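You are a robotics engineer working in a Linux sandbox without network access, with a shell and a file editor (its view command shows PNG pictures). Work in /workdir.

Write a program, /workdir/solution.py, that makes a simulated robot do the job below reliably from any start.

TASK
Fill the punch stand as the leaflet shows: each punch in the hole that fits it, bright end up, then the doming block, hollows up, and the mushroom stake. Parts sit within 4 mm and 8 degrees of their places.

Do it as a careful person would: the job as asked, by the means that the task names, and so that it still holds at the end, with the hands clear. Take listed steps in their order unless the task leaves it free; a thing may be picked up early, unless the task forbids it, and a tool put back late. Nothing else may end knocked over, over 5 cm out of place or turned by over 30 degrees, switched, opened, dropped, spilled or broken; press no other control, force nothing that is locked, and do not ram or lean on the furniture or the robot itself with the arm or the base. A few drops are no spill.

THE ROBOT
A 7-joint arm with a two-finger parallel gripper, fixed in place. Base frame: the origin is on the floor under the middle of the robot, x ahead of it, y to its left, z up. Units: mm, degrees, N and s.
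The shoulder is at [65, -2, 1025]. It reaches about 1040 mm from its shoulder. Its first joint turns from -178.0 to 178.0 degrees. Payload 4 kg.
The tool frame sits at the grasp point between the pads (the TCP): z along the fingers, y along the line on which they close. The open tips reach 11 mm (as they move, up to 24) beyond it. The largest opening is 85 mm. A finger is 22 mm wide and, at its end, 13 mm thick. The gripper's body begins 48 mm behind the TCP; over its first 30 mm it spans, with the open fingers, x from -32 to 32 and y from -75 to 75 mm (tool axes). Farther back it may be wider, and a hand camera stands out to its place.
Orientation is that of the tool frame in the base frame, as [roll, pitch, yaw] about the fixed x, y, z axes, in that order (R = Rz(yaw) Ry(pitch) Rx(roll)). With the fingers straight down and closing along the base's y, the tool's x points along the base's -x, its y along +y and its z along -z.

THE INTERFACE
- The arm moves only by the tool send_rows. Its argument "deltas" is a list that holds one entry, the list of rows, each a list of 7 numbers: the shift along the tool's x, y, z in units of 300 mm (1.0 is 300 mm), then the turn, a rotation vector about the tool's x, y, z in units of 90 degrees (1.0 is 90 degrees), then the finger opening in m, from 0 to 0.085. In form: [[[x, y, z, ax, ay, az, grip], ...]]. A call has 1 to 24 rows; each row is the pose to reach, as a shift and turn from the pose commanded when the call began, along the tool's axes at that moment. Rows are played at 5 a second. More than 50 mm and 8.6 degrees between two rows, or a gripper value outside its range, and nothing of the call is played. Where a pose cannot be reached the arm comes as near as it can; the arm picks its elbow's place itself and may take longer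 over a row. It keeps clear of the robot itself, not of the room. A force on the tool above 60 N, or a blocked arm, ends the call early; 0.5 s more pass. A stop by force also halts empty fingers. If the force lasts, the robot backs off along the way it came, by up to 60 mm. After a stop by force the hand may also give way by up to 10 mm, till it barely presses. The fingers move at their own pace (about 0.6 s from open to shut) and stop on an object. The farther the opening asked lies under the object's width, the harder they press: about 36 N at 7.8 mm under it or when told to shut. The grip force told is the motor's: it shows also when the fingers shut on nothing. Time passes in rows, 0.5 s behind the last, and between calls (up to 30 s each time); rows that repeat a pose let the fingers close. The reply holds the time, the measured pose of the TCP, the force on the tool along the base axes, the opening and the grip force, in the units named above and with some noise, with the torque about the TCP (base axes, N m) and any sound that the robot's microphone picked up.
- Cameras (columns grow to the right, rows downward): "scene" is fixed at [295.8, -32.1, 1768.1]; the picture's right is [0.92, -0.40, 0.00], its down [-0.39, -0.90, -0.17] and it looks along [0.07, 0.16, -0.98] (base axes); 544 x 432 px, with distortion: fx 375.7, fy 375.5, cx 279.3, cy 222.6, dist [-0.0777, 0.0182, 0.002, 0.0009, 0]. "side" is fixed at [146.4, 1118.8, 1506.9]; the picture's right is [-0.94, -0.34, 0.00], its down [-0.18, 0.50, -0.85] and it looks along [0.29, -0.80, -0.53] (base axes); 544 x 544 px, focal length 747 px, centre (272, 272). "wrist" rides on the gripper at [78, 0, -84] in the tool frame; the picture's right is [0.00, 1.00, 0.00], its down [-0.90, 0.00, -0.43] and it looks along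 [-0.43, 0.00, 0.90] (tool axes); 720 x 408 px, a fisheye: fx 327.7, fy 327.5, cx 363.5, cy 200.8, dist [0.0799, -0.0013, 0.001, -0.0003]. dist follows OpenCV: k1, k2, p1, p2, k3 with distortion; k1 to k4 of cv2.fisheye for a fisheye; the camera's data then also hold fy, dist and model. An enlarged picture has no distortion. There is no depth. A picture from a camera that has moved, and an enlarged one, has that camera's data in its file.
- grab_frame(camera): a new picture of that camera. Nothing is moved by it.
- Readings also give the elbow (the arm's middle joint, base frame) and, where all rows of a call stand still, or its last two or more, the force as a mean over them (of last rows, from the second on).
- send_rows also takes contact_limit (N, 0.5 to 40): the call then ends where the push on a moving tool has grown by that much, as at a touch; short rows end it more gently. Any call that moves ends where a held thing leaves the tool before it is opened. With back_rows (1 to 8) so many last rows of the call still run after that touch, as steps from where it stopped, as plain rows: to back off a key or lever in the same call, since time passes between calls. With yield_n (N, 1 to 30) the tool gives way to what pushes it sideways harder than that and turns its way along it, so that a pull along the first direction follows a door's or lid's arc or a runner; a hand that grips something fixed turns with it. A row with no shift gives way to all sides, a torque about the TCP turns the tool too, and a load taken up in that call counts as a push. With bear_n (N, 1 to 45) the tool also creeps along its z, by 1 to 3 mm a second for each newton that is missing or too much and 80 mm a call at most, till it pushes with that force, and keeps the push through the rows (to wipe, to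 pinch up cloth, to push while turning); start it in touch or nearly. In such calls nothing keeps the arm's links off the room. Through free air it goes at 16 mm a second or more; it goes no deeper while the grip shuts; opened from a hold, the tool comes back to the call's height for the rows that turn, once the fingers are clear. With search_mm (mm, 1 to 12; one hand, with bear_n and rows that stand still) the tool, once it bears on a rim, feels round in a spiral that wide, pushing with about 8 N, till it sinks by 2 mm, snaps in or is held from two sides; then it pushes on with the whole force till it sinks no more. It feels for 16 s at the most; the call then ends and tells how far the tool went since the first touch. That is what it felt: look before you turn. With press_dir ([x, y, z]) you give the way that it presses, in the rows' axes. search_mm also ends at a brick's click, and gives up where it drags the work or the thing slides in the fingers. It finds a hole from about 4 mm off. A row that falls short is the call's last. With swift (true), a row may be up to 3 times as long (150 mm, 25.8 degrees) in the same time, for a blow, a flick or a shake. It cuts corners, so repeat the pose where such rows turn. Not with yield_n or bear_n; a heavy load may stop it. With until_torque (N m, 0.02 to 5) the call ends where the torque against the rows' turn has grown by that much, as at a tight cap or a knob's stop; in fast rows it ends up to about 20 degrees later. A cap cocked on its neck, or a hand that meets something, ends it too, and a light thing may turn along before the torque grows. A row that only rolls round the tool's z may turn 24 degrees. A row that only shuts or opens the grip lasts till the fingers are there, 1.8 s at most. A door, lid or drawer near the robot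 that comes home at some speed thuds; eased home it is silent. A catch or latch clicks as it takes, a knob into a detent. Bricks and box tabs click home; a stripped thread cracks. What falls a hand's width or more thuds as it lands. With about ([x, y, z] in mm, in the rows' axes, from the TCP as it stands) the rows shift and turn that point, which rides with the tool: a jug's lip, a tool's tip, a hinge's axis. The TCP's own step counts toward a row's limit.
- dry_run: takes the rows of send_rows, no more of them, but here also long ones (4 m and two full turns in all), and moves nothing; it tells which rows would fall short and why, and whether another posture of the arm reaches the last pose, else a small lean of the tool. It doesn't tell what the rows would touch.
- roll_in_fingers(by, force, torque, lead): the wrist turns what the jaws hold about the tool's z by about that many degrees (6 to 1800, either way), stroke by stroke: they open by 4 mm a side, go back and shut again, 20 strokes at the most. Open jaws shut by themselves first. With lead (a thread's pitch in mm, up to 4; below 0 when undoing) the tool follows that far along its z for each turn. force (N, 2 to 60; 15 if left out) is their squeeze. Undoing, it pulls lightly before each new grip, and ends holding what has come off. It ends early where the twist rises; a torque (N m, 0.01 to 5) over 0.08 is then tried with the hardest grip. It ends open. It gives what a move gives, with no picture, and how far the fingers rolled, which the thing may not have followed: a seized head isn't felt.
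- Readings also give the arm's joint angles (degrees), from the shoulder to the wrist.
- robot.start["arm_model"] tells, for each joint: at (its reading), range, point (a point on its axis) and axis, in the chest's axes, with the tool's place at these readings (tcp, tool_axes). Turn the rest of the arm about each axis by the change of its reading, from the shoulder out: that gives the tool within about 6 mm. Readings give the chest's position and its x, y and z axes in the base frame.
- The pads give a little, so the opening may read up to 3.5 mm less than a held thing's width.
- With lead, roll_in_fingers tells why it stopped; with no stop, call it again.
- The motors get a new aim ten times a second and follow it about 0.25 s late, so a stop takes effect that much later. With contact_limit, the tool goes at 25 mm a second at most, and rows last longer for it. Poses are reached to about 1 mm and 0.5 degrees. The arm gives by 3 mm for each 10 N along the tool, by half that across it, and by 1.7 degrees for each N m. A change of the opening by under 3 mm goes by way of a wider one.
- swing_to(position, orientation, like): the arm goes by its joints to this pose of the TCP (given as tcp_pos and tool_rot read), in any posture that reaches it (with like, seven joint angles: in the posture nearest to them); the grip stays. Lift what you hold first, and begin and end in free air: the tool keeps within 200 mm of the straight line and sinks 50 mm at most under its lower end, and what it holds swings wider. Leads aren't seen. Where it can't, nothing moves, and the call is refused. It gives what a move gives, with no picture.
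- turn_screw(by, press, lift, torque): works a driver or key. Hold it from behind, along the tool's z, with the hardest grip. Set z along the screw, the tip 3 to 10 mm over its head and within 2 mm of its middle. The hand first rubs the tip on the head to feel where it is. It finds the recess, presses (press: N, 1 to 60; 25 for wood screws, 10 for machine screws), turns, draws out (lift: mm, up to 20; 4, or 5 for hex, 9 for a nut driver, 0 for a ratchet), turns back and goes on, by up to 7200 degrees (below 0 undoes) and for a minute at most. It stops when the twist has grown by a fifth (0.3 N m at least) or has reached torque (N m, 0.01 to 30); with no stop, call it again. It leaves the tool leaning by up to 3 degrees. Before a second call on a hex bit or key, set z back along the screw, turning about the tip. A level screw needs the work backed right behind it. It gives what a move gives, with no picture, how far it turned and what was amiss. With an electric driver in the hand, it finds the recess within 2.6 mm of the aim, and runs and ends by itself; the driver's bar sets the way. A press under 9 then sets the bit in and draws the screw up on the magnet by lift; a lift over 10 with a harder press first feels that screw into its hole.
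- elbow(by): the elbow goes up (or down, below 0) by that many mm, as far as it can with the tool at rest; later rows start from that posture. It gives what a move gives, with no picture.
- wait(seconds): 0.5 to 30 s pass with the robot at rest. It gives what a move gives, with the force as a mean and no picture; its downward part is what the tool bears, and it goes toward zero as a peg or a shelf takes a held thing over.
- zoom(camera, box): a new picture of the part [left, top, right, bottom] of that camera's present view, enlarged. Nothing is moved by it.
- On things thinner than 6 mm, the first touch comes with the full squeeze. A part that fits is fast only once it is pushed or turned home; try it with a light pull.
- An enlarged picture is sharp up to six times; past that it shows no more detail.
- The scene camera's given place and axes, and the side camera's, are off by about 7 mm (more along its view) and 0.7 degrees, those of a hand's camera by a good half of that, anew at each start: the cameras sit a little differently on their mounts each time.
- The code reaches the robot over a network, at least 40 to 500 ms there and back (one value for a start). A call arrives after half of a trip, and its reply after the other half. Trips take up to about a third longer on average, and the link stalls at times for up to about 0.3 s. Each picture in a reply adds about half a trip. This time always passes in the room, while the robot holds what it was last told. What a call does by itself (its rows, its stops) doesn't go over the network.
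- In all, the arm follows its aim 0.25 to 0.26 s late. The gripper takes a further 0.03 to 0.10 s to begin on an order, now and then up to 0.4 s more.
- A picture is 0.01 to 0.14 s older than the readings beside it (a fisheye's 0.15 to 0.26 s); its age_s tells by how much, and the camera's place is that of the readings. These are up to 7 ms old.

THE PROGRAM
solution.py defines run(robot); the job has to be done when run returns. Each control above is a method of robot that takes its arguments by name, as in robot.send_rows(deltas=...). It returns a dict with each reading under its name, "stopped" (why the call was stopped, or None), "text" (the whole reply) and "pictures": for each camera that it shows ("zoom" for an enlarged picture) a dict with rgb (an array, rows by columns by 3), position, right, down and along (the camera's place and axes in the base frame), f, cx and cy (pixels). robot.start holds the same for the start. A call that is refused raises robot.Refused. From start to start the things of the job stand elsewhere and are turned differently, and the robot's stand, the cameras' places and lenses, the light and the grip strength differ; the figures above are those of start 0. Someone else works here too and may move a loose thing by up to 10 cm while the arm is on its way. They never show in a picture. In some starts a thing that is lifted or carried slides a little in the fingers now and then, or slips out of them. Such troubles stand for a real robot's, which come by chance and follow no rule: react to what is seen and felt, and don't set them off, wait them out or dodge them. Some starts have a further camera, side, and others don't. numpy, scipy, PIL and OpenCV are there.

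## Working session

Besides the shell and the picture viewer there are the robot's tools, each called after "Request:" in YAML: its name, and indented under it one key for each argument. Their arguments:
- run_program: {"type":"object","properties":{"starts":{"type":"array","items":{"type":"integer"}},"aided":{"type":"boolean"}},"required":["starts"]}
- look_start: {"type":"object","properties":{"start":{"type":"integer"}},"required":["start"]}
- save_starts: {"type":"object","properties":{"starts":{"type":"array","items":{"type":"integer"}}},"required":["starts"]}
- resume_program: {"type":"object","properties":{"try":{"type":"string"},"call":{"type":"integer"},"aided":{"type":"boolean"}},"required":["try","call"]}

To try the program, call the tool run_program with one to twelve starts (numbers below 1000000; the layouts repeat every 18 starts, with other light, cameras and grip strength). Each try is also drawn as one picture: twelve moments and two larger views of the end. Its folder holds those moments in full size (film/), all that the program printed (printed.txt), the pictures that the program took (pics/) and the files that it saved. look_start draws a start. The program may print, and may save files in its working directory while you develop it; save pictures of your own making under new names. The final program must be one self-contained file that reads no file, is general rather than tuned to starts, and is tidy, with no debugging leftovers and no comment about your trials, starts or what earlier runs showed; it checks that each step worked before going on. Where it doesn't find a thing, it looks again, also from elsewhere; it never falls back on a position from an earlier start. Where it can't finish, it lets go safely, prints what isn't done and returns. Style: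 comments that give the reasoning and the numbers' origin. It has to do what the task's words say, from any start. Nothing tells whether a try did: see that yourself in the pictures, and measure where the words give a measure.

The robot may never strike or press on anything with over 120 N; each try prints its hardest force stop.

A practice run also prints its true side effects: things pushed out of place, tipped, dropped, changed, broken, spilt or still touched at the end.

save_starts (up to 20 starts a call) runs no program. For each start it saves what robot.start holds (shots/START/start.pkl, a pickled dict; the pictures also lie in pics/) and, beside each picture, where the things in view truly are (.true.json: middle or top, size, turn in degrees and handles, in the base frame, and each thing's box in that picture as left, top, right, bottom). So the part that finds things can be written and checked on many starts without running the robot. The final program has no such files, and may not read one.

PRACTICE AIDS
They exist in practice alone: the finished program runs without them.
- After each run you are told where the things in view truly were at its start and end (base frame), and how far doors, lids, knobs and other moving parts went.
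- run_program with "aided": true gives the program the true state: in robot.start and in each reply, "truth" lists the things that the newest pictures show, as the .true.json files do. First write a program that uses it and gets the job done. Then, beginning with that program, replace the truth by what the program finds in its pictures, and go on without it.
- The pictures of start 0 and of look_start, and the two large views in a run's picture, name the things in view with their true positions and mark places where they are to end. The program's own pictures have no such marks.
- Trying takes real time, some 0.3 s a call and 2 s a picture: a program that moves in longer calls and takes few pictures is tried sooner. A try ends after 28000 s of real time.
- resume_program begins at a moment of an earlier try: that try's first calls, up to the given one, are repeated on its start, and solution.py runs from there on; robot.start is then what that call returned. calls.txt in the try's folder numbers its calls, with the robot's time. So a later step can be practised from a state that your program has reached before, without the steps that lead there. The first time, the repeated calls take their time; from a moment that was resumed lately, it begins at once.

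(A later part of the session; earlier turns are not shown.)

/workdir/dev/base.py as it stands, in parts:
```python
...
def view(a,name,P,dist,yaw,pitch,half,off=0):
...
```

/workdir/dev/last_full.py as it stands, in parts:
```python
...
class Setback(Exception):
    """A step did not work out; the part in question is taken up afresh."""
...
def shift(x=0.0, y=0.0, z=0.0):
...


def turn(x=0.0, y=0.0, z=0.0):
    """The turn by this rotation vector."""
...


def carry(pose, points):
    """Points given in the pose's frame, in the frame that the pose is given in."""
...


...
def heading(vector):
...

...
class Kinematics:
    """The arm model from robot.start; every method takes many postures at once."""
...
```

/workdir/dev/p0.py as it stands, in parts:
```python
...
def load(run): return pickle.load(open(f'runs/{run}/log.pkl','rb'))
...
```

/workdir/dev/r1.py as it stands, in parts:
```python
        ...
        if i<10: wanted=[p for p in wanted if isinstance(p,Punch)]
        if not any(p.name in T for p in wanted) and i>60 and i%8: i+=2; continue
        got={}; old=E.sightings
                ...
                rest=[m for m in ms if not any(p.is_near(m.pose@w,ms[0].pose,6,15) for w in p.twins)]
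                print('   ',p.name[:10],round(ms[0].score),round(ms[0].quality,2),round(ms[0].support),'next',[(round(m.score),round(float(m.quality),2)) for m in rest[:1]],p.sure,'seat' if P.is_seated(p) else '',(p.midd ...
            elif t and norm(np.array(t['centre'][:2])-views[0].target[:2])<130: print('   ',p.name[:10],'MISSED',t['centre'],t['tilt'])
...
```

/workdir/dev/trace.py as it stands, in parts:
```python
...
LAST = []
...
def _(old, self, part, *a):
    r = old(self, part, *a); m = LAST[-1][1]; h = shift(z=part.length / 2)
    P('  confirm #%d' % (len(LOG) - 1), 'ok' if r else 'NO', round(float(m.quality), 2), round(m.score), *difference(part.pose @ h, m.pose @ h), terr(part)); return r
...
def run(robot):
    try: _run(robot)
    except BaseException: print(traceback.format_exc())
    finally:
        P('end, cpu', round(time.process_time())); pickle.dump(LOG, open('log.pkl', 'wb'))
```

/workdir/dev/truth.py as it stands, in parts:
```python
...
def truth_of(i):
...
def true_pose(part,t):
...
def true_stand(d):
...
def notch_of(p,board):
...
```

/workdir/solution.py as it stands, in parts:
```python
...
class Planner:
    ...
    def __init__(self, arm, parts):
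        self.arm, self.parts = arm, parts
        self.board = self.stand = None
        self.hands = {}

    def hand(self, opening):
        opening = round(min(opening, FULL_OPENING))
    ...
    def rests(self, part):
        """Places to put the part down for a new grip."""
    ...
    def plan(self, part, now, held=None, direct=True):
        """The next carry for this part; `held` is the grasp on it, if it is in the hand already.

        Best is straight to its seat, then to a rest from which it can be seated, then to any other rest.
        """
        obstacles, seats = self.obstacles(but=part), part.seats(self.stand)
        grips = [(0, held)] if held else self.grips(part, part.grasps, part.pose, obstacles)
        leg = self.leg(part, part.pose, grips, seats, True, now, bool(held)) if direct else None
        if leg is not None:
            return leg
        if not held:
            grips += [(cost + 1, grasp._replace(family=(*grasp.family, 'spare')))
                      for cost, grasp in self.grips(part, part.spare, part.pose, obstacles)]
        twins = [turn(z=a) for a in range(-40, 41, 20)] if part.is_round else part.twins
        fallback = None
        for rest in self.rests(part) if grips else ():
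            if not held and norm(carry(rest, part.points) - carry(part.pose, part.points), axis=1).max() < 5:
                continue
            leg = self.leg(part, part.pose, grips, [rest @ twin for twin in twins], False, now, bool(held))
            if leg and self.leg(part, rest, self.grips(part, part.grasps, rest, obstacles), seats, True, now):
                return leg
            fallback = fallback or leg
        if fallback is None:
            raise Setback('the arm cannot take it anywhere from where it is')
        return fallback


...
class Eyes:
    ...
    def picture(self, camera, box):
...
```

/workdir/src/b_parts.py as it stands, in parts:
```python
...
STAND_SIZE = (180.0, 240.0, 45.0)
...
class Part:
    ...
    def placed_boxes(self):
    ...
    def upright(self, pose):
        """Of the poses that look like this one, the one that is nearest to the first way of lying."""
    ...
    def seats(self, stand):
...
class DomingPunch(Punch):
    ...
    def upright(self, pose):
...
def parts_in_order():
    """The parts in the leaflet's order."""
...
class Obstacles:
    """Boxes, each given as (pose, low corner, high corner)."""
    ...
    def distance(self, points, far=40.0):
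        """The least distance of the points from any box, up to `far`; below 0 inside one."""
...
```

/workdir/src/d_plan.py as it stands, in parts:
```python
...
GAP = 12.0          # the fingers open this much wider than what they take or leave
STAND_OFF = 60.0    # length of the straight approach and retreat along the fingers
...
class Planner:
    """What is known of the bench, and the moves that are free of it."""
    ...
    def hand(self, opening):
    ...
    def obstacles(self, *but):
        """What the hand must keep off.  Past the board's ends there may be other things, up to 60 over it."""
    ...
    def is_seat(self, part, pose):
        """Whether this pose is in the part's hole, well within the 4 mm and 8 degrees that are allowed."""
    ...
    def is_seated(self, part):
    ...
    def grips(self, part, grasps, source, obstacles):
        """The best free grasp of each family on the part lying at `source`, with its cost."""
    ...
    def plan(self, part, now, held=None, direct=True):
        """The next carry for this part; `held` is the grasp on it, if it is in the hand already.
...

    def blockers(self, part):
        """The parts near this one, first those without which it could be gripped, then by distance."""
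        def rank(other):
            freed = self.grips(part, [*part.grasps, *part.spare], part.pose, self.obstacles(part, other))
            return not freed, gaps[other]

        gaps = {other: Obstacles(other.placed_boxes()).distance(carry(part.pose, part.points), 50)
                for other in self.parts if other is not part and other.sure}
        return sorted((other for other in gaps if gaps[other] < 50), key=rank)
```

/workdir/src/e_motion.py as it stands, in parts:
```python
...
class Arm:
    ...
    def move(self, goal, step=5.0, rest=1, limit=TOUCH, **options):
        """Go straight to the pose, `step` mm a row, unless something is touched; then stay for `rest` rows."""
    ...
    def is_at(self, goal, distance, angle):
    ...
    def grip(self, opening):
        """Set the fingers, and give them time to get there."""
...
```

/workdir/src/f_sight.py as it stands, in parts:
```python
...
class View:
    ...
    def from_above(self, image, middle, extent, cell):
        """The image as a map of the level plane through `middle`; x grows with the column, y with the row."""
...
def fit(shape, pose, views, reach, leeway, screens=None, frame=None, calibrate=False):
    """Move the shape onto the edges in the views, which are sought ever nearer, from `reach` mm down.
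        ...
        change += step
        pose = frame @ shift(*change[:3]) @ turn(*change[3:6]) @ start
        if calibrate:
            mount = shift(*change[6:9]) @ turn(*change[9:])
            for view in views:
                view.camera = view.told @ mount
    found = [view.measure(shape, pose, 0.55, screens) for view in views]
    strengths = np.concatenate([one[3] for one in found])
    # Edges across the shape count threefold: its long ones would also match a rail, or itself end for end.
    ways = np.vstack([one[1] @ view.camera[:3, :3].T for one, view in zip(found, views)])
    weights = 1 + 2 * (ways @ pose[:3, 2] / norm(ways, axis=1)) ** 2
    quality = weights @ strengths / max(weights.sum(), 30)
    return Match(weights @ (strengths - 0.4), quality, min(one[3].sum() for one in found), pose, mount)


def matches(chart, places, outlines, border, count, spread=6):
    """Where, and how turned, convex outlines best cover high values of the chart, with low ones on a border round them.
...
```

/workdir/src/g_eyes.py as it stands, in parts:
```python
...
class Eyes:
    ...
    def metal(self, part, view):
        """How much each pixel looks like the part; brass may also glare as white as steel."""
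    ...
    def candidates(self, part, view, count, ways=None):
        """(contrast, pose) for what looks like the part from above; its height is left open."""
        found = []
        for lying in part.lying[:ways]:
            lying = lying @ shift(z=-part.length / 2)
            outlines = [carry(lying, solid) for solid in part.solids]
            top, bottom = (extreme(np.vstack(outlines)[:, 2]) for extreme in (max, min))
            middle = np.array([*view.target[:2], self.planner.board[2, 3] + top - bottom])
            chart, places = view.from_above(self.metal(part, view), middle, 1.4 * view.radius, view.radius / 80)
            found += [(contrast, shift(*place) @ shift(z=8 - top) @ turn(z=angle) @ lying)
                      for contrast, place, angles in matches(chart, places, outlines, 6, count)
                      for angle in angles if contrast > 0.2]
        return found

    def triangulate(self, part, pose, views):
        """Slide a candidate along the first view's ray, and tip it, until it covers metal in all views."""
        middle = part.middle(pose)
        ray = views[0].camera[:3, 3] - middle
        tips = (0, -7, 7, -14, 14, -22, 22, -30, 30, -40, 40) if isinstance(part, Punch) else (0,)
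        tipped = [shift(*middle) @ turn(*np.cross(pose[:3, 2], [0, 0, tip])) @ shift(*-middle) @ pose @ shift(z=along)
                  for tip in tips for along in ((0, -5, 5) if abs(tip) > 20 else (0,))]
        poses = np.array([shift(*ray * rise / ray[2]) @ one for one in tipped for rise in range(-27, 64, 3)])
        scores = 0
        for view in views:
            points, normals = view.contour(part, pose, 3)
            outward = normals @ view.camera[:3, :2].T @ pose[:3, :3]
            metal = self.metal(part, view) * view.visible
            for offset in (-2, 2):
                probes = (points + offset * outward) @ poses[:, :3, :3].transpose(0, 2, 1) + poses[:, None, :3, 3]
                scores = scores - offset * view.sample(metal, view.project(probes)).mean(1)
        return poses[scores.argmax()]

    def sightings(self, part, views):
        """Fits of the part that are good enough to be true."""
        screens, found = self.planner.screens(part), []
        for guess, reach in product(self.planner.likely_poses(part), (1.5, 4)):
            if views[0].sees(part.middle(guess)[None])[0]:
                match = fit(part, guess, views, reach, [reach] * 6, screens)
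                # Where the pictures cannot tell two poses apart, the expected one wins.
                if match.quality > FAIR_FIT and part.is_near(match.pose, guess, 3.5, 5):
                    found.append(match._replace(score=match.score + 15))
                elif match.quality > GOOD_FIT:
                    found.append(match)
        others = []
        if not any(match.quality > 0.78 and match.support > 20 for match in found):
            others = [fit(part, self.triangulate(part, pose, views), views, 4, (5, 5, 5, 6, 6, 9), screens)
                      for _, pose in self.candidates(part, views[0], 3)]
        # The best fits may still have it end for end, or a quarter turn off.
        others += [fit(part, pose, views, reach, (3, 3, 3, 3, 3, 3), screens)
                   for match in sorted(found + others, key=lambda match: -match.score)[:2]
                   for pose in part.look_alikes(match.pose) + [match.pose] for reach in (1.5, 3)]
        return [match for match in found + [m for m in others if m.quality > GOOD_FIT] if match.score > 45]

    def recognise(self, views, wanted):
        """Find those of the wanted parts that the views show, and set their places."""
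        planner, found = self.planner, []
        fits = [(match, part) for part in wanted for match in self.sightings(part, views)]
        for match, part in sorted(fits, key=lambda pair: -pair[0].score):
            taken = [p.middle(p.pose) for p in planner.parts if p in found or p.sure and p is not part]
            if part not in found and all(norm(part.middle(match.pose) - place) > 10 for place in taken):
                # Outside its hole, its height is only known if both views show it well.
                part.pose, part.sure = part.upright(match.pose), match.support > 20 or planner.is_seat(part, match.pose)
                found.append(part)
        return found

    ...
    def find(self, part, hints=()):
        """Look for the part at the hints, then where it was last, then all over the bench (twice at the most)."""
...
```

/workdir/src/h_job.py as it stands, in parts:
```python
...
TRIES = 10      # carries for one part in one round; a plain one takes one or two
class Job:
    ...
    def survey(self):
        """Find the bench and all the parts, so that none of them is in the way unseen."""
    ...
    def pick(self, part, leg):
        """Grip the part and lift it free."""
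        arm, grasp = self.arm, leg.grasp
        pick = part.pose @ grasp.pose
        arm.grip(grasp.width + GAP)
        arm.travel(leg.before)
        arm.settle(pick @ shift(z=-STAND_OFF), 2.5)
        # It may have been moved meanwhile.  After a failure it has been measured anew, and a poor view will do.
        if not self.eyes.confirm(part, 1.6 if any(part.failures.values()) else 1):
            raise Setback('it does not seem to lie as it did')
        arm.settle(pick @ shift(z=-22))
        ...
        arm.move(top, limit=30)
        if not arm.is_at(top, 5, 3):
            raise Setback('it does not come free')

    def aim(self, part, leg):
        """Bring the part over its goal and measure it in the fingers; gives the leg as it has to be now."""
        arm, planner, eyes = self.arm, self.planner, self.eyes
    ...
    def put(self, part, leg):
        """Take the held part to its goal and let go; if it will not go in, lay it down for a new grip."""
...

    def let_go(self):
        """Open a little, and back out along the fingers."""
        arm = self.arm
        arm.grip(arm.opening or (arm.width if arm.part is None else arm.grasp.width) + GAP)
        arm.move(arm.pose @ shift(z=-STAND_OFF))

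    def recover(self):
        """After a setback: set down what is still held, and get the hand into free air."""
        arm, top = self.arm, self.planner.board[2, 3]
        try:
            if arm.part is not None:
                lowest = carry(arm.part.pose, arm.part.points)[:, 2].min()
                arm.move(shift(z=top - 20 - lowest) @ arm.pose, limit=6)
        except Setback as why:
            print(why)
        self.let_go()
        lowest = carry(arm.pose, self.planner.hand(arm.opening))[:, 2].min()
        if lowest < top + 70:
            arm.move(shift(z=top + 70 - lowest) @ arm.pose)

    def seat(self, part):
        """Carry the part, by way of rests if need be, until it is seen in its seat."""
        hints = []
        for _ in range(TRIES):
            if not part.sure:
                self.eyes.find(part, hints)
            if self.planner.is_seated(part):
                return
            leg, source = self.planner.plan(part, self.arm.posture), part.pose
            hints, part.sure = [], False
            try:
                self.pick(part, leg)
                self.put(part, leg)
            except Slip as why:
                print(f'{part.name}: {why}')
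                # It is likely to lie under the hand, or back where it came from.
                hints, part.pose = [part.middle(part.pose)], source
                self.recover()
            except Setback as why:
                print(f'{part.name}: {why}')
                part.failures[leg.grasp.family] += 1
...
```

View /workdir/v/a.png

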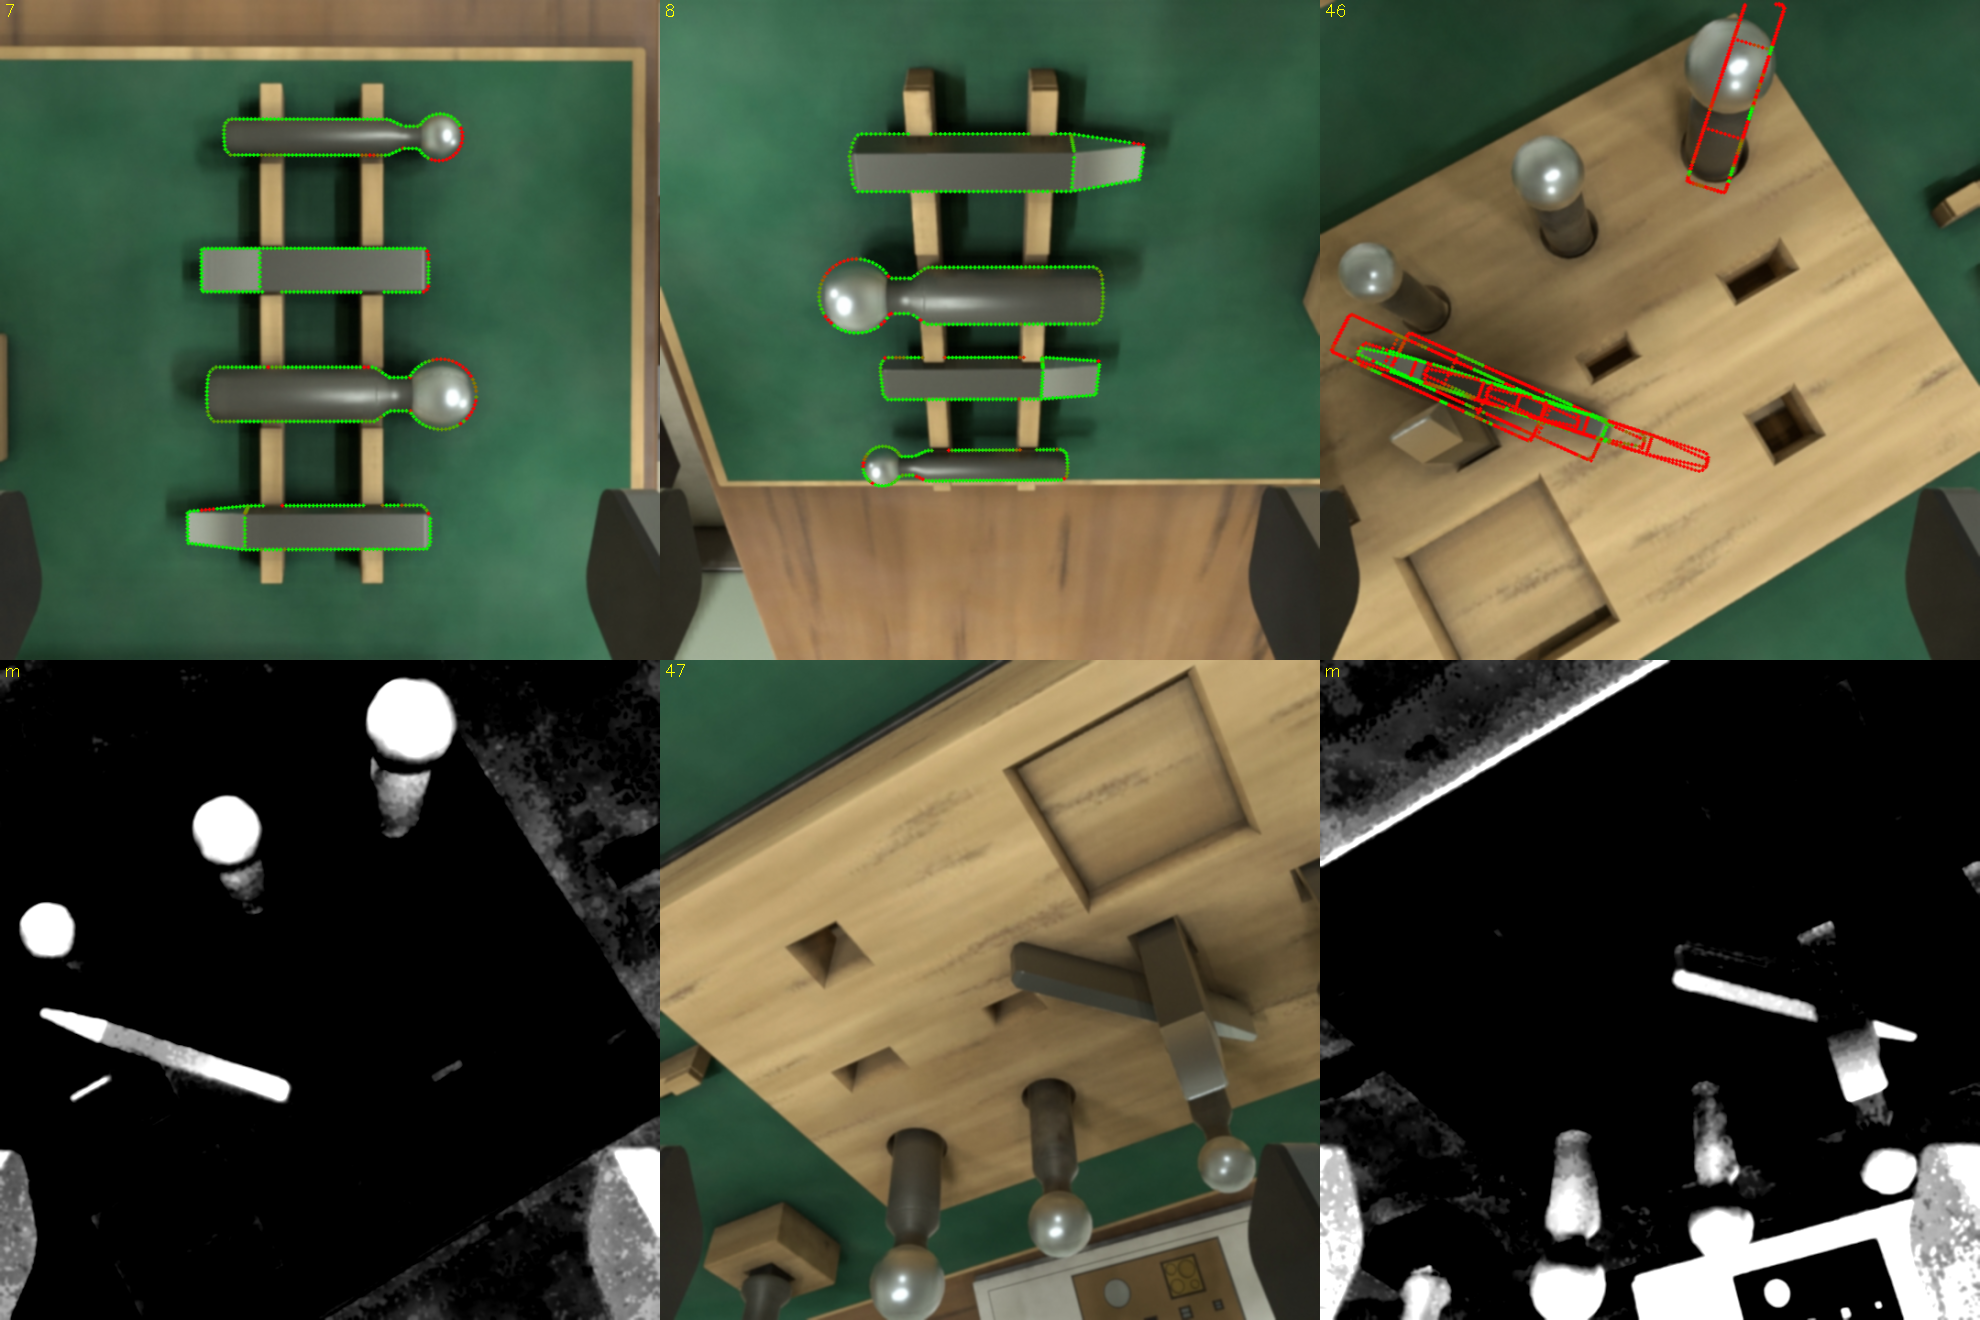

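```bash
cd /workdir && cat > dev/sub.py <<'E'
def sub(f,a,b,n=1):
    s=open(f).read(); assert s.count(a)>=1,(f,a); assert n!=1 or s.count(a)==1,(f,a,s.count(a)); open(f,'w').write(s.replace(a,b))
A,B,C,D,M,F,G,H=['src/'+n+'.py' for n in 'a_geometry b_parts c_arm d_plan e_motion f_sight g_eyes h_job'.split()]
E
python3 - <<'E'
exec(open('dev/sub.py').read())
sub(F,"""    # Edges across the shape count threefold: its long ones would also match a rail, or itself end for end.
""","""    # Edges across a flat punch count threefold: its long ones would also match a rail, or itself end for end.
""")
sub(F,"weights = 1 + 2 * (ways @","weights = 1 + 2 * isinstance(shape, FlatPunch) * (ways @")
sub(G,'''        """(contrast, pose) for what looks like the part from above; its height is left open."""
        found = []
        for lying in part.lying[:ways]:
            lying = lying @ shift(z=-part.length / 2)
            outlines = [carry(lying, solid) for solid in part.solids]
            top, bottom = (extreme(np.vstack(outlines)[:, 2]) for extreme in (max, min))
            middle = np.array([*view.target[:2], self.planner.board[2, 3] + top - bottom])
            chart, places = view.from_above(self.metal(part, view), middle, 1.4 * view.radius, view.radius / 80)
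            found += [(contrast, shift(*place) @ shift(z=8 - top) @ turn(z=angle) @ lying)
                      for contrast, place, angles in matches(chart, places, outlines, 6, count)
                      for angle in angles if contrast > 0.2]
        return found
''','''        """(contrast, pose) for what looks like the part from above, taken to lie on the mat or on the stand."""
        found, stand = [], self.planner.stand
        for lying, level in product(part.lying[:ways], (self.planner.board, stand)):
            lying = lying @ shift(z=-part.length / 2)
            outlines = [carry(lying, solid) for solid in part.solids]
            top, bottom = (extreme(np.vstack(outlines)[:, 2]) for extreme in (max, min))
            middle = np.array([*view.target[:2], level[2, 3] + top - bottom])
            chart, places = view.from_above(self.metal(part, view), middle, 1.4 * view.radius, view.radius / 80)
            if level is stand:
                chart *= (np.abs(carry(inv(stand), places)[..., :2]) < np.divide(STAND_SIZE[:2], 2) + 30).all(2)
            if chart.max() > 0.5:
                found += [(contrast, shift(*place) @ shift(z=-top) @ turn(z=angle) @ lying)
                          for contrast, place, angles in matches(chart, places, outlines, 6, count)
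                          for angle in angles if contrast > 0.2]
        return found
''')
sub(G,"for rise in range(-27, 64, 3)])","for rise in range(-18, 55, 3)])")
sub(G,'''            others = [fit(part, self.triangulate(part, pose, views), views, 4, (5, 5, 5, 6, 6, 9), screens)
                      for _, pose in self.candidates(part, views[0], 3)]
''','''            others = [fit(part, guess, views, 4, (5, 5, 5, 6, 6, 9), screens)
                      for _, pose in self.candidates(part, views[0], 3)
                      for guess in (pose, self.triangulate(part, pose, views))]
''')
E
sed -i 's/if not any(p.name in T for p in wanted) and i>60 and i%8/if i>60 and "18" in run and not 150<i<175 and i%16>1/' dev/r1.py
sed -i "s/'next',\[(round(m.score),round(float(m.quality),2)) for m in rest\[:1\]\]/'next',[(round(m.score),round(float(m.quality),2),difference(ms[0].pose,m.pose)[1].round()) for m in rest[:1]]/" dev/r1.py
export OMP_NUM_THREADS=1 OPENBLAS_NUM_THREADS=1; (timeout 400 python3 -u dev/r1.py 008_start22 > v/r22.txt 2>&1 &) ; timeout 400 python3 -u dev/r1.py 008_start18 > v/r18.txt 2>&1; head -26 v/r22.txt; grep MISS v/r22.txt; head -80 v/r18.txt
```

```text
008_start22 7 24 s
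    small domi 111 0.81 106 next [] True  (array([-0.3, -0.3, -0. ]), 0)
    big doming 119 0.77 118 next [] True  (array([-0.1,  0.2, -0.6]), 0)
    wide liner 213 0.89 133 next [(142, 0.74, array([ 0., -0., 90.]))] True  (array([-0.1,  0.2,  0.2]), 0)
    slim plani 203 0.9 126 next [] True  (array([0.5, 0. , 0.1]), 0)
008_start22 9 10 s
    tiny domin 104 0.79 104 next [] True  (array([-0.1,  0.3, -0.5]), 0)
    medium dom 119 0.81 116 next [] True  (array([ 0. , -0. , -0.5]), 0)
    narrow lin 181 0.9 112 next [(150, 0.84, array([-0., -0., 90.]))] True  (array([0.2, 0.5, 0. ]), 0)
    broad plan 228 0.89 133 next [] True  (array([-0.3,  0.3,  0.2]), 0)
008_start22 11 21 s
    doming blo 240 0.87 202 next [(140, 0.93, array([-127.,  127.,    1.]))] True  (array([-0.2,  0.4, -0.6]), 'tilt 0')
008_start22 13 8 s
    mushroom s 110 0.78 97 next [(96, 0.8, array([ 1., -0., 43.]))] True  (array([-0.4,  0.4, -0.4]), 'tilt 0')
008_start22 20 0 s
    small domi 129 0.82 108 next [] True  (array([-0.3,  0. , -0.1]), 0)
008_start22 27 0 s
    medium dom 127 0.8 109 next [] True  (array([ 0.3, -0.4, -0. ]), 0)
008_start22 34 0 s
    big doming 149 0.81 126 next [] True  (array([ 0.2,  0.6, -0.4]), 0)
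008_start22 46 6 s
    slim plani 129 0.85 79 next [] True  (array([ 0.2,  0.2, -0.7]), 359)
008_start22 48 7 s
    slim plani 76 0.92 46 next [] True  (array([-0.4,  0.9,  0.3]), 0)
008_start22 50 6 s
008_start22 54 1 s
008_start18 7 32 s
    small domi 108 0.78 109 next [] True  (array([-0.3, -0.6, -0.3]), 0)
    big doming 125 0.79 122 next [] True  (array([ 0.1,  0.1, -1.1]), 0)
    wide liner 206 0.88 131 next [(165, 0.79, array([ 0., -0., 90.]))] True  (array([ 0.2,  0.3, -0.5]), 0)
    slim plani 225 0.94 132 next [(144, 0.75, array([180.,   0.,  -1.]))] True  (array([-0.4, -0.2, -0.2]), 0)
008_start18 9 17 s
    tiny domin 111 0.82 107 next [] True  (array([-0.3, -0.3,  0.2]), 0)
    medium dom 129 0.84 116 next [] True  (array([ 0.2, -0.5, -0.7]), 0)
    narrow lin 180 0.91 115 next [(139, 0.81, array([-0., -0., 91.]))] True  (array([ 0.4, -0.2,  0.2]), 0)
    broad plan 241 0.91 141 next [(168, 0.75, array([180.,   1.,  -2.]))] True  (array([-0.3, -0.3,  0.4]), 0)
008_start18 11 20 s
    doming blo 233 0.86 209 next [(137, 0.91, array([127., 127.,  -0.]))] True  (array([ 0.1,  0.1, -0.8]), 'tilt 0')
008_start18 13 0 s
    mushroom s 105 0.79 79 next [] True  (array([ 0.1,  0.1, -0.9]), 'tilt 0')
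008_start18 33 1 s
    wide liner 176 0.84 87 next [] True  (array([0.5, 0.2, 0.2]), 0)
008_start18 36 6 s
    wide liner 160 0.85 83 next [(114, 0.74, array([-180.,   -0.,    9.]))] True  (array([ 0.2, -0.3,  0.3]), 0)
008_start18 43 1 s
    slim plani 192 0.89 121 next [(139, 0.78, array([-180.,   -3.,    0.]))] True  (array([ 0.7,  0.2, -0.7]), 0)
008_start18 51 6 s
    broad plan MISSED [481.0, 27.0, 809.0] 174
008_start18 53 8 s
    broad plan MISSED [481.0, 27.0, 809.0] 174
008_start18 55 7 s
    broad plan MISSED [481.0, 27.0, 809.0] 174
008_start18 57 5 s
008_start18 59 5 s
008_start18 65 5 s
008_start18 81 3 s
008_start18 97 5 s
008_start18 113 3 s
008_start18 129 4 s
008_start18 145 3 s
008_start18 151 3 s
008_start18 153 3 s
008_start18 155 3 s
008_start18 157 8 s
    small domi 64 0.82 31 next [] True seat (array([-0.1, -1.4, -0.5]), 'tilt 0')
    medium dom 66 0.84 41 next [] True seat (array([-0.1,  0.1, -0.9]), 'tilt 0')
    big doming 70 0.78 48 next [] True seat (array([ 0.6, -0.5, -0.8]), 'tilt 0')
    narrow lin 74 0.8 34 next [] True seat (array([-0.2,  0.5,  0.1]), 'tilt 0')
    wide liner 72 0.83 28 next [] True seat (array([-0. , -0.2, -0.9]), 'tilt 0')
    slim plani 63 0.8 34 next [] True seat (array([-0.3, -0.9, -1.2]), 'tilt 0')
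    broad plan MISSED [481.0, 27.0, 809.0] 174
008_start18 159 5 s
    broad plan 62 0.75 57 next [] True  (array([  1.4, -25.6,  11. ]), 'tilt 174')
008_start18 162 6 s
    broad plan MISSED [481.0, 27.0, 809.0] 174
008_start18 164 6 s
    broad plan MISSED [481.0, 27.0, 809.0] 174
008_start18 166 5 s
    broad plan MISSED [481.0, 27.0, 809.0] 174
008_start18 168 5 s
008_start18 170 5 s
008_start18 172 4 s
008_start18 174 5 s
008_start18 176 9 s
008_start18 192 6 s
008_start18 208 38 s
    broad plan MISSED [481.0, 27.0, 809.0] 174
    mushroom s 49 0.66 39 next [] True seat (array([-0.8, -0.8, -0.2]), 'tilt 0')
```

```bash
cd /workdir && python3 - <<'E'
exec(open('dev/sub.py').read())
sub(G,"if match.score > 45]","if match.score > 35]")
sub(G,'''                # Outside its hole, its height is only known if both views show it well.
                part.pose, part.sure = part.upright(match.pose), match.support > 20 or planner.is_seat(part, match.pose)
''','''                # Outside its hole, it is only sure if both views show it well; a whole punch scores over 100.
                part.pose = part.upright(match.pose)
                part.sure = match.support > 20 and match.score > 65 or planner.is_seat(part, match.pose)
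''')
sub(H,'''        if not arm.is_at(top, 5, 3):
            raise Setback('it does not come free')
''','''        if not arm.is_at(top, 5, 3):
            arm.move(pick)
            self.let_go()
            raise Setback('it does not come free')
''')
s=open(H).read(); i=s.index("    def let_go(")
s=s[:i]+'''    def let_go(self):
        """Open a little, and back out along the fingers."""
        arm = self.arm
        arm.grip(arm.opening or (arm.width if arm.part is None else arm.grasp.width) + GAP)
        arm.move(arm.pose @ shift(z=-STAND_OFF))

    def lay_down(self, part):
        self.put(part, self.planner.plan(part, self.arm.posture, self.arm.grasp, direct=False))

    def set_down(self, part):
        """The last resort with a held part: straight down until it touches something."""
        lowest = carry(part.pose, part.points)[:, 2].min()
        self.arm.move(shift(z=self.planner.board[2, 3] - 20 - lowest) @ self.arm.pose, limit=6)

    def recover(self, part):
        """After a setback: be rid of the part if it is still held, and get the hand into free air."""
        arm, top = self.arm, self.planner.board[2, 3]
        for step in (self.lay_down, self.set_down):
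            if arm.part is not None:
                self.attempt(step, part)
        if carry(arm.pose, self.planner.hand(arm.width))[:, 2].min() < top + 130 or arm.part is not None:
            self.let_go()
        lowest = carry(arm.pose, self.planner.hand(arm.opening))[:, 2].min()
        if lowest < top + 70:
            arm.move(shift(z=top + 70 - lowest) @ arm.pose)

    def convey(self, part, leg):
        """Carry out one leg; if that goes wrong, gives hints where the part may be now."""
        source, part.sure, hints = part.pose, False, []
        try:
            self.pick(part, leg)
            self.put(part, leg)
            return hints
        except Slip as why:
            print(f'{part.name}: {why}')
            # It is likely to lie under the hand, or back where it came from.
            hints, part.pose = [part.middle(part.pose)], source
        except Setback as why:
            print(f'{part.name}: {why}')
            part.failures[leg.grasp.family] += 1
        self.recover(part)
        return hints

    def make_room(self, part):
        """Take away a neighbour of a part that has fallen where the fingers cannot get at it."""
        for other in self.planner.blockers(part):
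            try:
                leg = self.planner.plan(other, self.arm.posture, direct=False)
            except Setback:
                continue
            self.eyes.find(other, self.convey(other, leg))
            part.sure = False
            return
        raise Setback('the arm cannot take it anywhere from where it is')

    def seat(self, part):
        """Carry the part, by way of rests if need be, until it is seen in its seat."""
        hints = []
        for _ in range(TRIES):
            if not part.sure:
                self.eyes.find(part, hints)
            if self.planner.is_seated(part):
                return
            try:
                leg = self.planner.plan(part, self.arm.posture)
            except Setback:
                self.make_room(part)
            else:
                hints = self.convey(part, leg)

    def check(self, parts):
        """Look over the stand once more: a later carry may have upset what was seated."""
        seated = [part for part in parts if self.planner.is_seated(part)]
        for part in seated:
            part.sure = False
        self.attempt(self.eyes.inspect, carry(self.planner.stand, np.array([0, 0, 25])), seated, 150)
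        for part in seated:
            if not part.sure:
                self.attempt(self.eyes.find, part)

    def attempt(self, step, subject, *arguments):
        """Run a step of the job; if it comes to nothing, say so and go on with the next."""
        try:
            step(subject, *arguments)
        except Setback as why:
            print(f'{subject.name}: {why}' if isinstance(subject, Part) else why)

    def work(self):
        self.survey()
        # The punches come first; the block and the stake only follow once those have been checked.
        for group in ([part for part in self.parts if isinstance(part, Punch)], self.parts):
            for _ in range(3):
                for part in group:
                    self.attempt(self.seat, part)
                self.check(group)
                if all(self.planner.is_seated(part) for part in group):
                    break


def run(robot):
    job = Job(robot)
    try:
        job.work()
    except Setback as why:
        print(f'Stopped: {why}')
    missing = [part.name for part in job.parts if not job.planner.is_seated(part)]
    print('Not in place: ' + ', '.join(missing) if missing else 'The stand is filled.')
'''
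open(H,'w').write(s)
E
grep -n "self.screens\|fixtures()\|others(" src/*.py; cat dev/k5.py
```

```text
# Monte Carlo: a part dropped somewhere; can the planner get it seated?
import pickle,time,sys
for f in 'a_geometry b_parts c_arm d_plan'.split(): exec(open(f'src/{f}.py').read())
exec(open('dev/truth.py').read())
np.set_printoptions(precision=0,suppress=True,linewidth=170)
parts=parts_in_order()
for seed in range(int(sys.argv[1]),int(sys.argv[2])):
    rng=np.random.default_rng(seed); i=rng.integers(18); k=rng.integers(10)
    st=pickle.load(open(f'shots/{i}/start.pkl','rb')); K=Kinematics(st); d=truth_of(i)
    P=Planner(K,parts); P.stand=true_stand(d); P.board=P.stand@shift(25,0,-45)
    for p in parts:
        p.pose=true_pose(p,d[p.name]); p.notch=notch_of(p,P.board)
    for p in parts[:k]: p.pose=p.seats(P.stand)[0]
    p=parts[k]; ob=P.obstacles(but=p); home=p.middle(p.pose); seat=p.middle(p.seats(P.stand)[0])
    while True:
        c=home+(seat-home)*rng.uniform(0,1)**2+rng.normal(0,35,3)
        ly=p.lying[0] if k<8 and rng.uniform()<0.8 else p.lying[rng.integers(len(p.lying))]
        T=shift(*c)@turn(z=rng.uniform(0,360))@ly@shift(z=-p.length/2)
        if p.is_round: T=T@turn(y=-2)
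        low=carry(T,np.vstack(p.solids))[:,2].min(); b=carry(inv(P.stand),c)
        z=790 if abs(b[0])<85 and abs(b[1])<115 else 762.6 if abs(b[0]+30)<12 and 165<abs(b[1])<345 else 745 if abs(b[0]-25)<185 and abs(b[1])<370 else 730
        T=shift(z=z-low)@T
        if ob.distance(carry(shift(z=3)@T,p.points))>0 and b[0]>-160: break
    p.pose=T; now=np.array(st['joint angles']); out=[]; t=time.time()
    for n in range(4):
        try: leg=P.plan(p,now); seated=leg.seated
        except Setback as e: out.append('FAIL'); break
        out.append((leg.grasp.family[:3],round(float(leg.grasp.cost),1),'seat' if seated else 'rest')); p.pose=leg.goal; now=leg.over
        if seated: break
    print(seed,i,p.name[:12],b[:2],z,'yaw',round(heading(P.stand[:3,:3].T@T[:3,2])),out,round(time.time()-t),flush=True)
```

```bash
cd /workdir && python3 - <<'E'
exec(open('dev/sub.py').read())
sub(H,'''            arm.move(pick)
            self.let_go()
            raise''','''            arm.move(pick)
            arm.part = None
            raise''')
sub(H,'''        for step in (self.lay_down, self.set_down):
            if arm.part is not None:
                self.attempt(step, part)
        if carry(arm.pose, self.planner.hand(arm.width))[:, 2].min() < top + 130 or arm.part is not None:
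            self.let_go()
''','''        if arm.part is None or not self.attempt(self.lay_down, part):
            if arm.part is not None:
                self.attempt(self.set_down, part)
            self.let_go()
''')
sub(H,'''        """Run a step of the job; if it comes to nothing, say so and go on with the next."""
        try:
            step(subject, *arguments)
        except Setback as why:
            print(f'{subject.name}: {why}' if isinstance(subject, Part) else why)
''','''        """Run a step of the job; gives whether it worked, and prints why not."""
        try:
            step(subject, *arguments)
            return True
        except Setback as why:
            print(f'{subject.name}: {why}' if isinstance(subject, Part) else why)
            return False
''')
s=open(D).read(); i=s.index("    def blockers(")
s=s[:i]+'''    def blockers(self, part):
        """The neighbours that keep the fingers from a part: first those that alone do so, then the nearest."""
        def is_free_without(*others):
            return bool(self.grips(part, [*part.grasps, *part.spare], part.pose, self.obstacles(part, *others)))

        gaps = {other: Obstacles(other.placed_boxes()).distance(carry(part.pose, part.points), 60)
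                for other in self.parts if other is not part and other.sure}
        near = [other for other in gaps if gaps[other] < 60]
        return sorted(near, key=lambda p: (not is_free_without(p), gaps[p])) if is_free_without(*near) else []


'''
open(D,'w').write(s)
E
cat > dev/k6.py <<'E'
# Monte Carlo: a part dropped on the stand
import pickle,time,sys
for f in 'a_geometry b_parts c_arm d_plan'.split(): exec(open(f'src/{f}.py').read())
exec(open('dev/truth.py').read())
np.set_printoptions(precision=0,suppress=True,linewidth=170)
parts=parts_in_order()
for seed in range(int(sys.argv[1]),int(sys.argv[2])):
    rng=np.random.default_rng(seed); i=rng.integers(18); k=rng.integers(2,10)
    st=pickle.load(open(f'shots/{i}/start.pkl','rb')); K=Kinematics(st); d=truth_of(i)
    P=Planner(K,parts); P.stand=true_stand(d); P.board=P.stand@shift(25,0,-45)
    for p in parts:
        p.pose=true_pose(p,d[p.name]); p.notch=notch_of(p,P.board); p.sure=True
    for p in parts[:k]: p.pose=p.seats(P.stand)[0]
    p=parts[k]; ob=P.obstacles(p); seat=p.middle(p.seats(P.stand)[0])
    while True:
        c=seat+rng.normal(0,35,3)
        ly=p.lying[0] if k<8 and rng.uniform()<0.8 else p.lying[rng.integers(len(p.lying))]
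        T=shift(*c)@turn(z=rng.uniform(0,360))@ly@shift(z=-p.length/2)
        if p.is_round: T=T@turn(y=-2)
        low=carry(T,np.vstack(p.solids))[:,2].min(); b=carry(inv(P.stand),c)
        T=shift(z=790-low)@T
        if ob.distance(carry(shift(z=3)@T,p.points))>0 and abs(b[0])<85 and abs(b[1])<115: break
    p.pose=T; now=np.array(st['joint angles']); out=[]; t=time.time()
    for n in range(7):
        try: leg=P.plan(p,now); seated=leg.seated
        except Setback as e:
            for o in P.blockers(p):
                try: leg=P.plan(o,now,direct=False)
                except Setback: out.append('no '+o.name[:5]); continue
                o.pose=leg.goal; out.append('pull '+o.name[:5]); break
            else: out.append('FAIL'); break
            continue
        out.append((leg.grasp.family[:3],round(float(leg.grasp.cost),1),'seat' if seated else 'rest')); p.pose=leg.goal; now=leg.over
        if seated: break
    print(seed,i,p.name[:12],b[:2],'yaw',round(heading(P.stand[:3,:3].T@T[:3,2])),out,round(time.time()-t),flush=True)
E
export OMP_NUM_THREADS=1 OPENBLAS_NUM_THREADS=1; (timeout 420 python3 -u dev/k6.py 0 30 > v/k6.txt 2>&1 &) ; timeout 420 python3 -u dev/k2.py 1 2 3 5 7 11 13 14 16 > v/k2.txt 2>&1; cat v/k6.txt; grep -c . v/k2.txt; grep "FAIL\|==\|Error" v/k2.txt
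```

```text
0 15 broad planis [ -5. -53.] yaw -142 [((270, 72, False), 0.0, 'rest'), ((270, 68, False), 0.0, 'seat')] 23
1 8 slim planish [-19.   6.] yaw -89 [((0, 90, False), 2.1, 'rest'), ((0, 45, False), 0.9, 'seat')] 12
2 15 narrow liner [-18.  76.] yaw -98 [((0, 40, False), 4.1, 'seat')] 2
3 14 medium domin [-26. -78.] yaw -159 [((0, 72, False), 1.6, 'seat')] 3
4 13 mushroom sta [-72. -50.] yaw -164 [((15, 45, True), 1.3, 'seat')] 1
5 12 doming block [-69.  25.] yaw 0 [((180, 0, False), 0.0, 'seat')] 1
6 8 slim planish [-30.  -1.] yaw -54 [((0, 72, False), 2.9, 'rest'), ((0, 45, False), 0.9, 'seat')] 11
7 17 broad planis [ 10. -85.] yaw -46 [((0, 90, False), 2.2, 'rest'), ((0, 90, False), 0.1, 'rest'), ((0, 24, True), 2.4, 'seat')] 71
8 12 narrow liner [-47.  43.] yaw 158 [((0, 40, False), 3.8, 'seat')] 6
9 7 doming block [-41.  -6.] yaw -30 [((180, 135, True), 1.0, 'rest'), ((180, 90, False), 1.0, 'rest'), ((180, 90, False), 1.0, 'rest'), ((180, 90, False), 1.0, 'rest'), ((180, 90, False), 1.0, 'rest'), ((180, 90, False), 1.0, 'rest'), ((180, 90, False), 1.0, 'rest')] 43
10 13 mushroom sta [-75. -83.] yaw 0 [((270, 0, True), 0.0, 'seat')] 3
11 2 big doming p [ 67. -87.] yaw 133 [((0, 72, False), 0.9, 'seat')] 1
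12 11 narrow liner [-22.  44.] yaw -165 [((270, 90, False), 1.6, 'rest'), ((270, 35, False), 0.8, 'seat')] 7
13 16 doming block [-35.  40.] yaw -66 ['no wide ', 'pull narro', ((180, 135, False), 2.8, 'rest'), ((180, 90, False), 1.0, 'rest'), ((180, 90, False), 1.0, 'rest'), ((180, 90, False), 1.0, 'rest'), ((180, 90, False), 1.0, 'rest'), ((180, 90, False), 1.0, 'rest')] 59
14 2 doming block [-84.  -3.] yaw -163 [((270, 90, True), 1.0, 'rest'), ((270, 90, False), 1.0, 'rest'), ((270, 90, False), 1.0, 'rest'), ((270, 90, False), 1.0, 'rest'), ((270, 90, False), 1.0, 'rest'), ((270, 90, False), 1.0, 'rest'), ((270, 90, False), 1.0, 'rest')] 41
15 16 broad planis [ 26. -94.] yaw 140 [((270, 120, False), 2.3, 'rest'), ((270, 64, False), 0.0, 'seat')] 5
16 9 slim planish [ 19. -27.] yaw 56 [((0, 120, True), 6.6, 'rest'), ((0, 90, False), 0.1, 'rest'), ((0, 24, True), 2.9, 'seat')] 55
17 13 doming block [-63.  24.] yaw 6 [((0, 90, True), 1.0, 'rest'), ((0, 30, False), 2.5, 'seat')] 2
18 16 wide liner [-40.  63.] yaw -128 [((270, 90, False), 0.3, 'rest'), ((270, 24, True), 1.4, 'seat')] 10
19 10 wide liner [ 1. 11.] yaw 112 [((0, 55, False), 2.5, 'seat')] 2
20 16 narrow liner [-32.  59.] yaw -130 [((0, 24, False), 4.4, 'seat')] 2
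21 5 doming block [-78.  14.] yaw -117 [((180, 30, False), 0.7, 'rest'), ((0, 0, False), 0.0, 'seat')] 3
22 13 narrow liner [-42.  45.] yaw -4 [((0, 72, False), 2.4, 'seat')] 2
129
== start 1 [527. 202.]
== start 2 [577. 152.]
== start 3 [477.  52.]
== start 5 [527. 102.]
== start 7 [577. 102.]
== start 11 [477. 252.]
== start 13 [427. 202.]
== start 14 [ 551. -195.]
== start 16 [527.  52.]
```

```bash
cd /workdir && python3 - <<'E'
exec(open('dev/sub.py').read())
sub(D,"""        self.hands = {}
""","""        self.hands = {}
        self.dice = np.random.default_rng(0)
""")
sub(D,"""        fallback = None
""","""        detours = []
""")
sub(D,"""            fallback = fallback or leg
        if fallback is None:
            raise Setback('the arm cannot take it anywhere from where it is')
        return fallback
""","""            detours += [leg] if leg else []
        if not detours:
            raise Setback('the arm cannot take it anywhere from where it is')
        # A random choice keeps the part from going back and forth between the same two rests.
        return detours[self.dice.integers(len(detours))]
""")
T='dev/trace.py'
sub(T,"r = old(self, part, *a); m = LAST[-1][1]; h","LAST.clear(); r = old(self, part, *a); m = LAST[-1][1]; h")
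sub(T,"""        P('end, cpu'""","""        job = JOB[0]
        try:
            job.eyes.picture('scene', (0, 0, 544, 432))
            for p in job.parts:
                t = TRUTH.get(p.name)
                if t: print('FINAL', p.name, (np.array(t['centre']) - p.middle(p.seats(job.planner.stand)[0])), 'tilt', t['tilt'], 'yaw', round((t['yaw'] + 90 - heading(job.planner.stand[:3, 0]) + 180) % 360 - 180))
        except Exception as e: print(e)
        P('end, cpu'""")
E
cat > dev/ev.py <<'E'
import sys,re,glob
for d in sys.argv[1:]:
  for f in sorted(glob.glob(f'runs/{d}*/printed.txt')):
    L=open(f).read().split('\n'); print('==',f.split('/')[1],L[-2][:40] if len(L)>1 else '', 'plans',sum('PLAN' in l for l in L))
    for l in L:
        if l.startswith('FINAL'):
            v=[float(x) for x in re.findall(r'-?\d+\.?\d*',l)]
            if max(map(abs,v[:3]))>2.2 or v[3]>3 or (abs((v[4]+90)%180-90)>4 and 'doming p' not in l) or ('block' in l and abs(v[4])>4): print('  ',l)
        elif re.search(r'^[A-Za-z]|!|NOT F| NO |REPLAN|lowered False|Error|posture off|sound|search|bear|felt',l) or (' stop ' in l and 'as much as was asked' not in l): print('  ',l[:190])
E
cat src/*.py dev/trace.py > solution.py; python3 -c "import ast;ast.parse(open('solution.py').read())"; python3 -m pyflakes solution.py 2>/dev/null | head
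```

```text
(no output)
```

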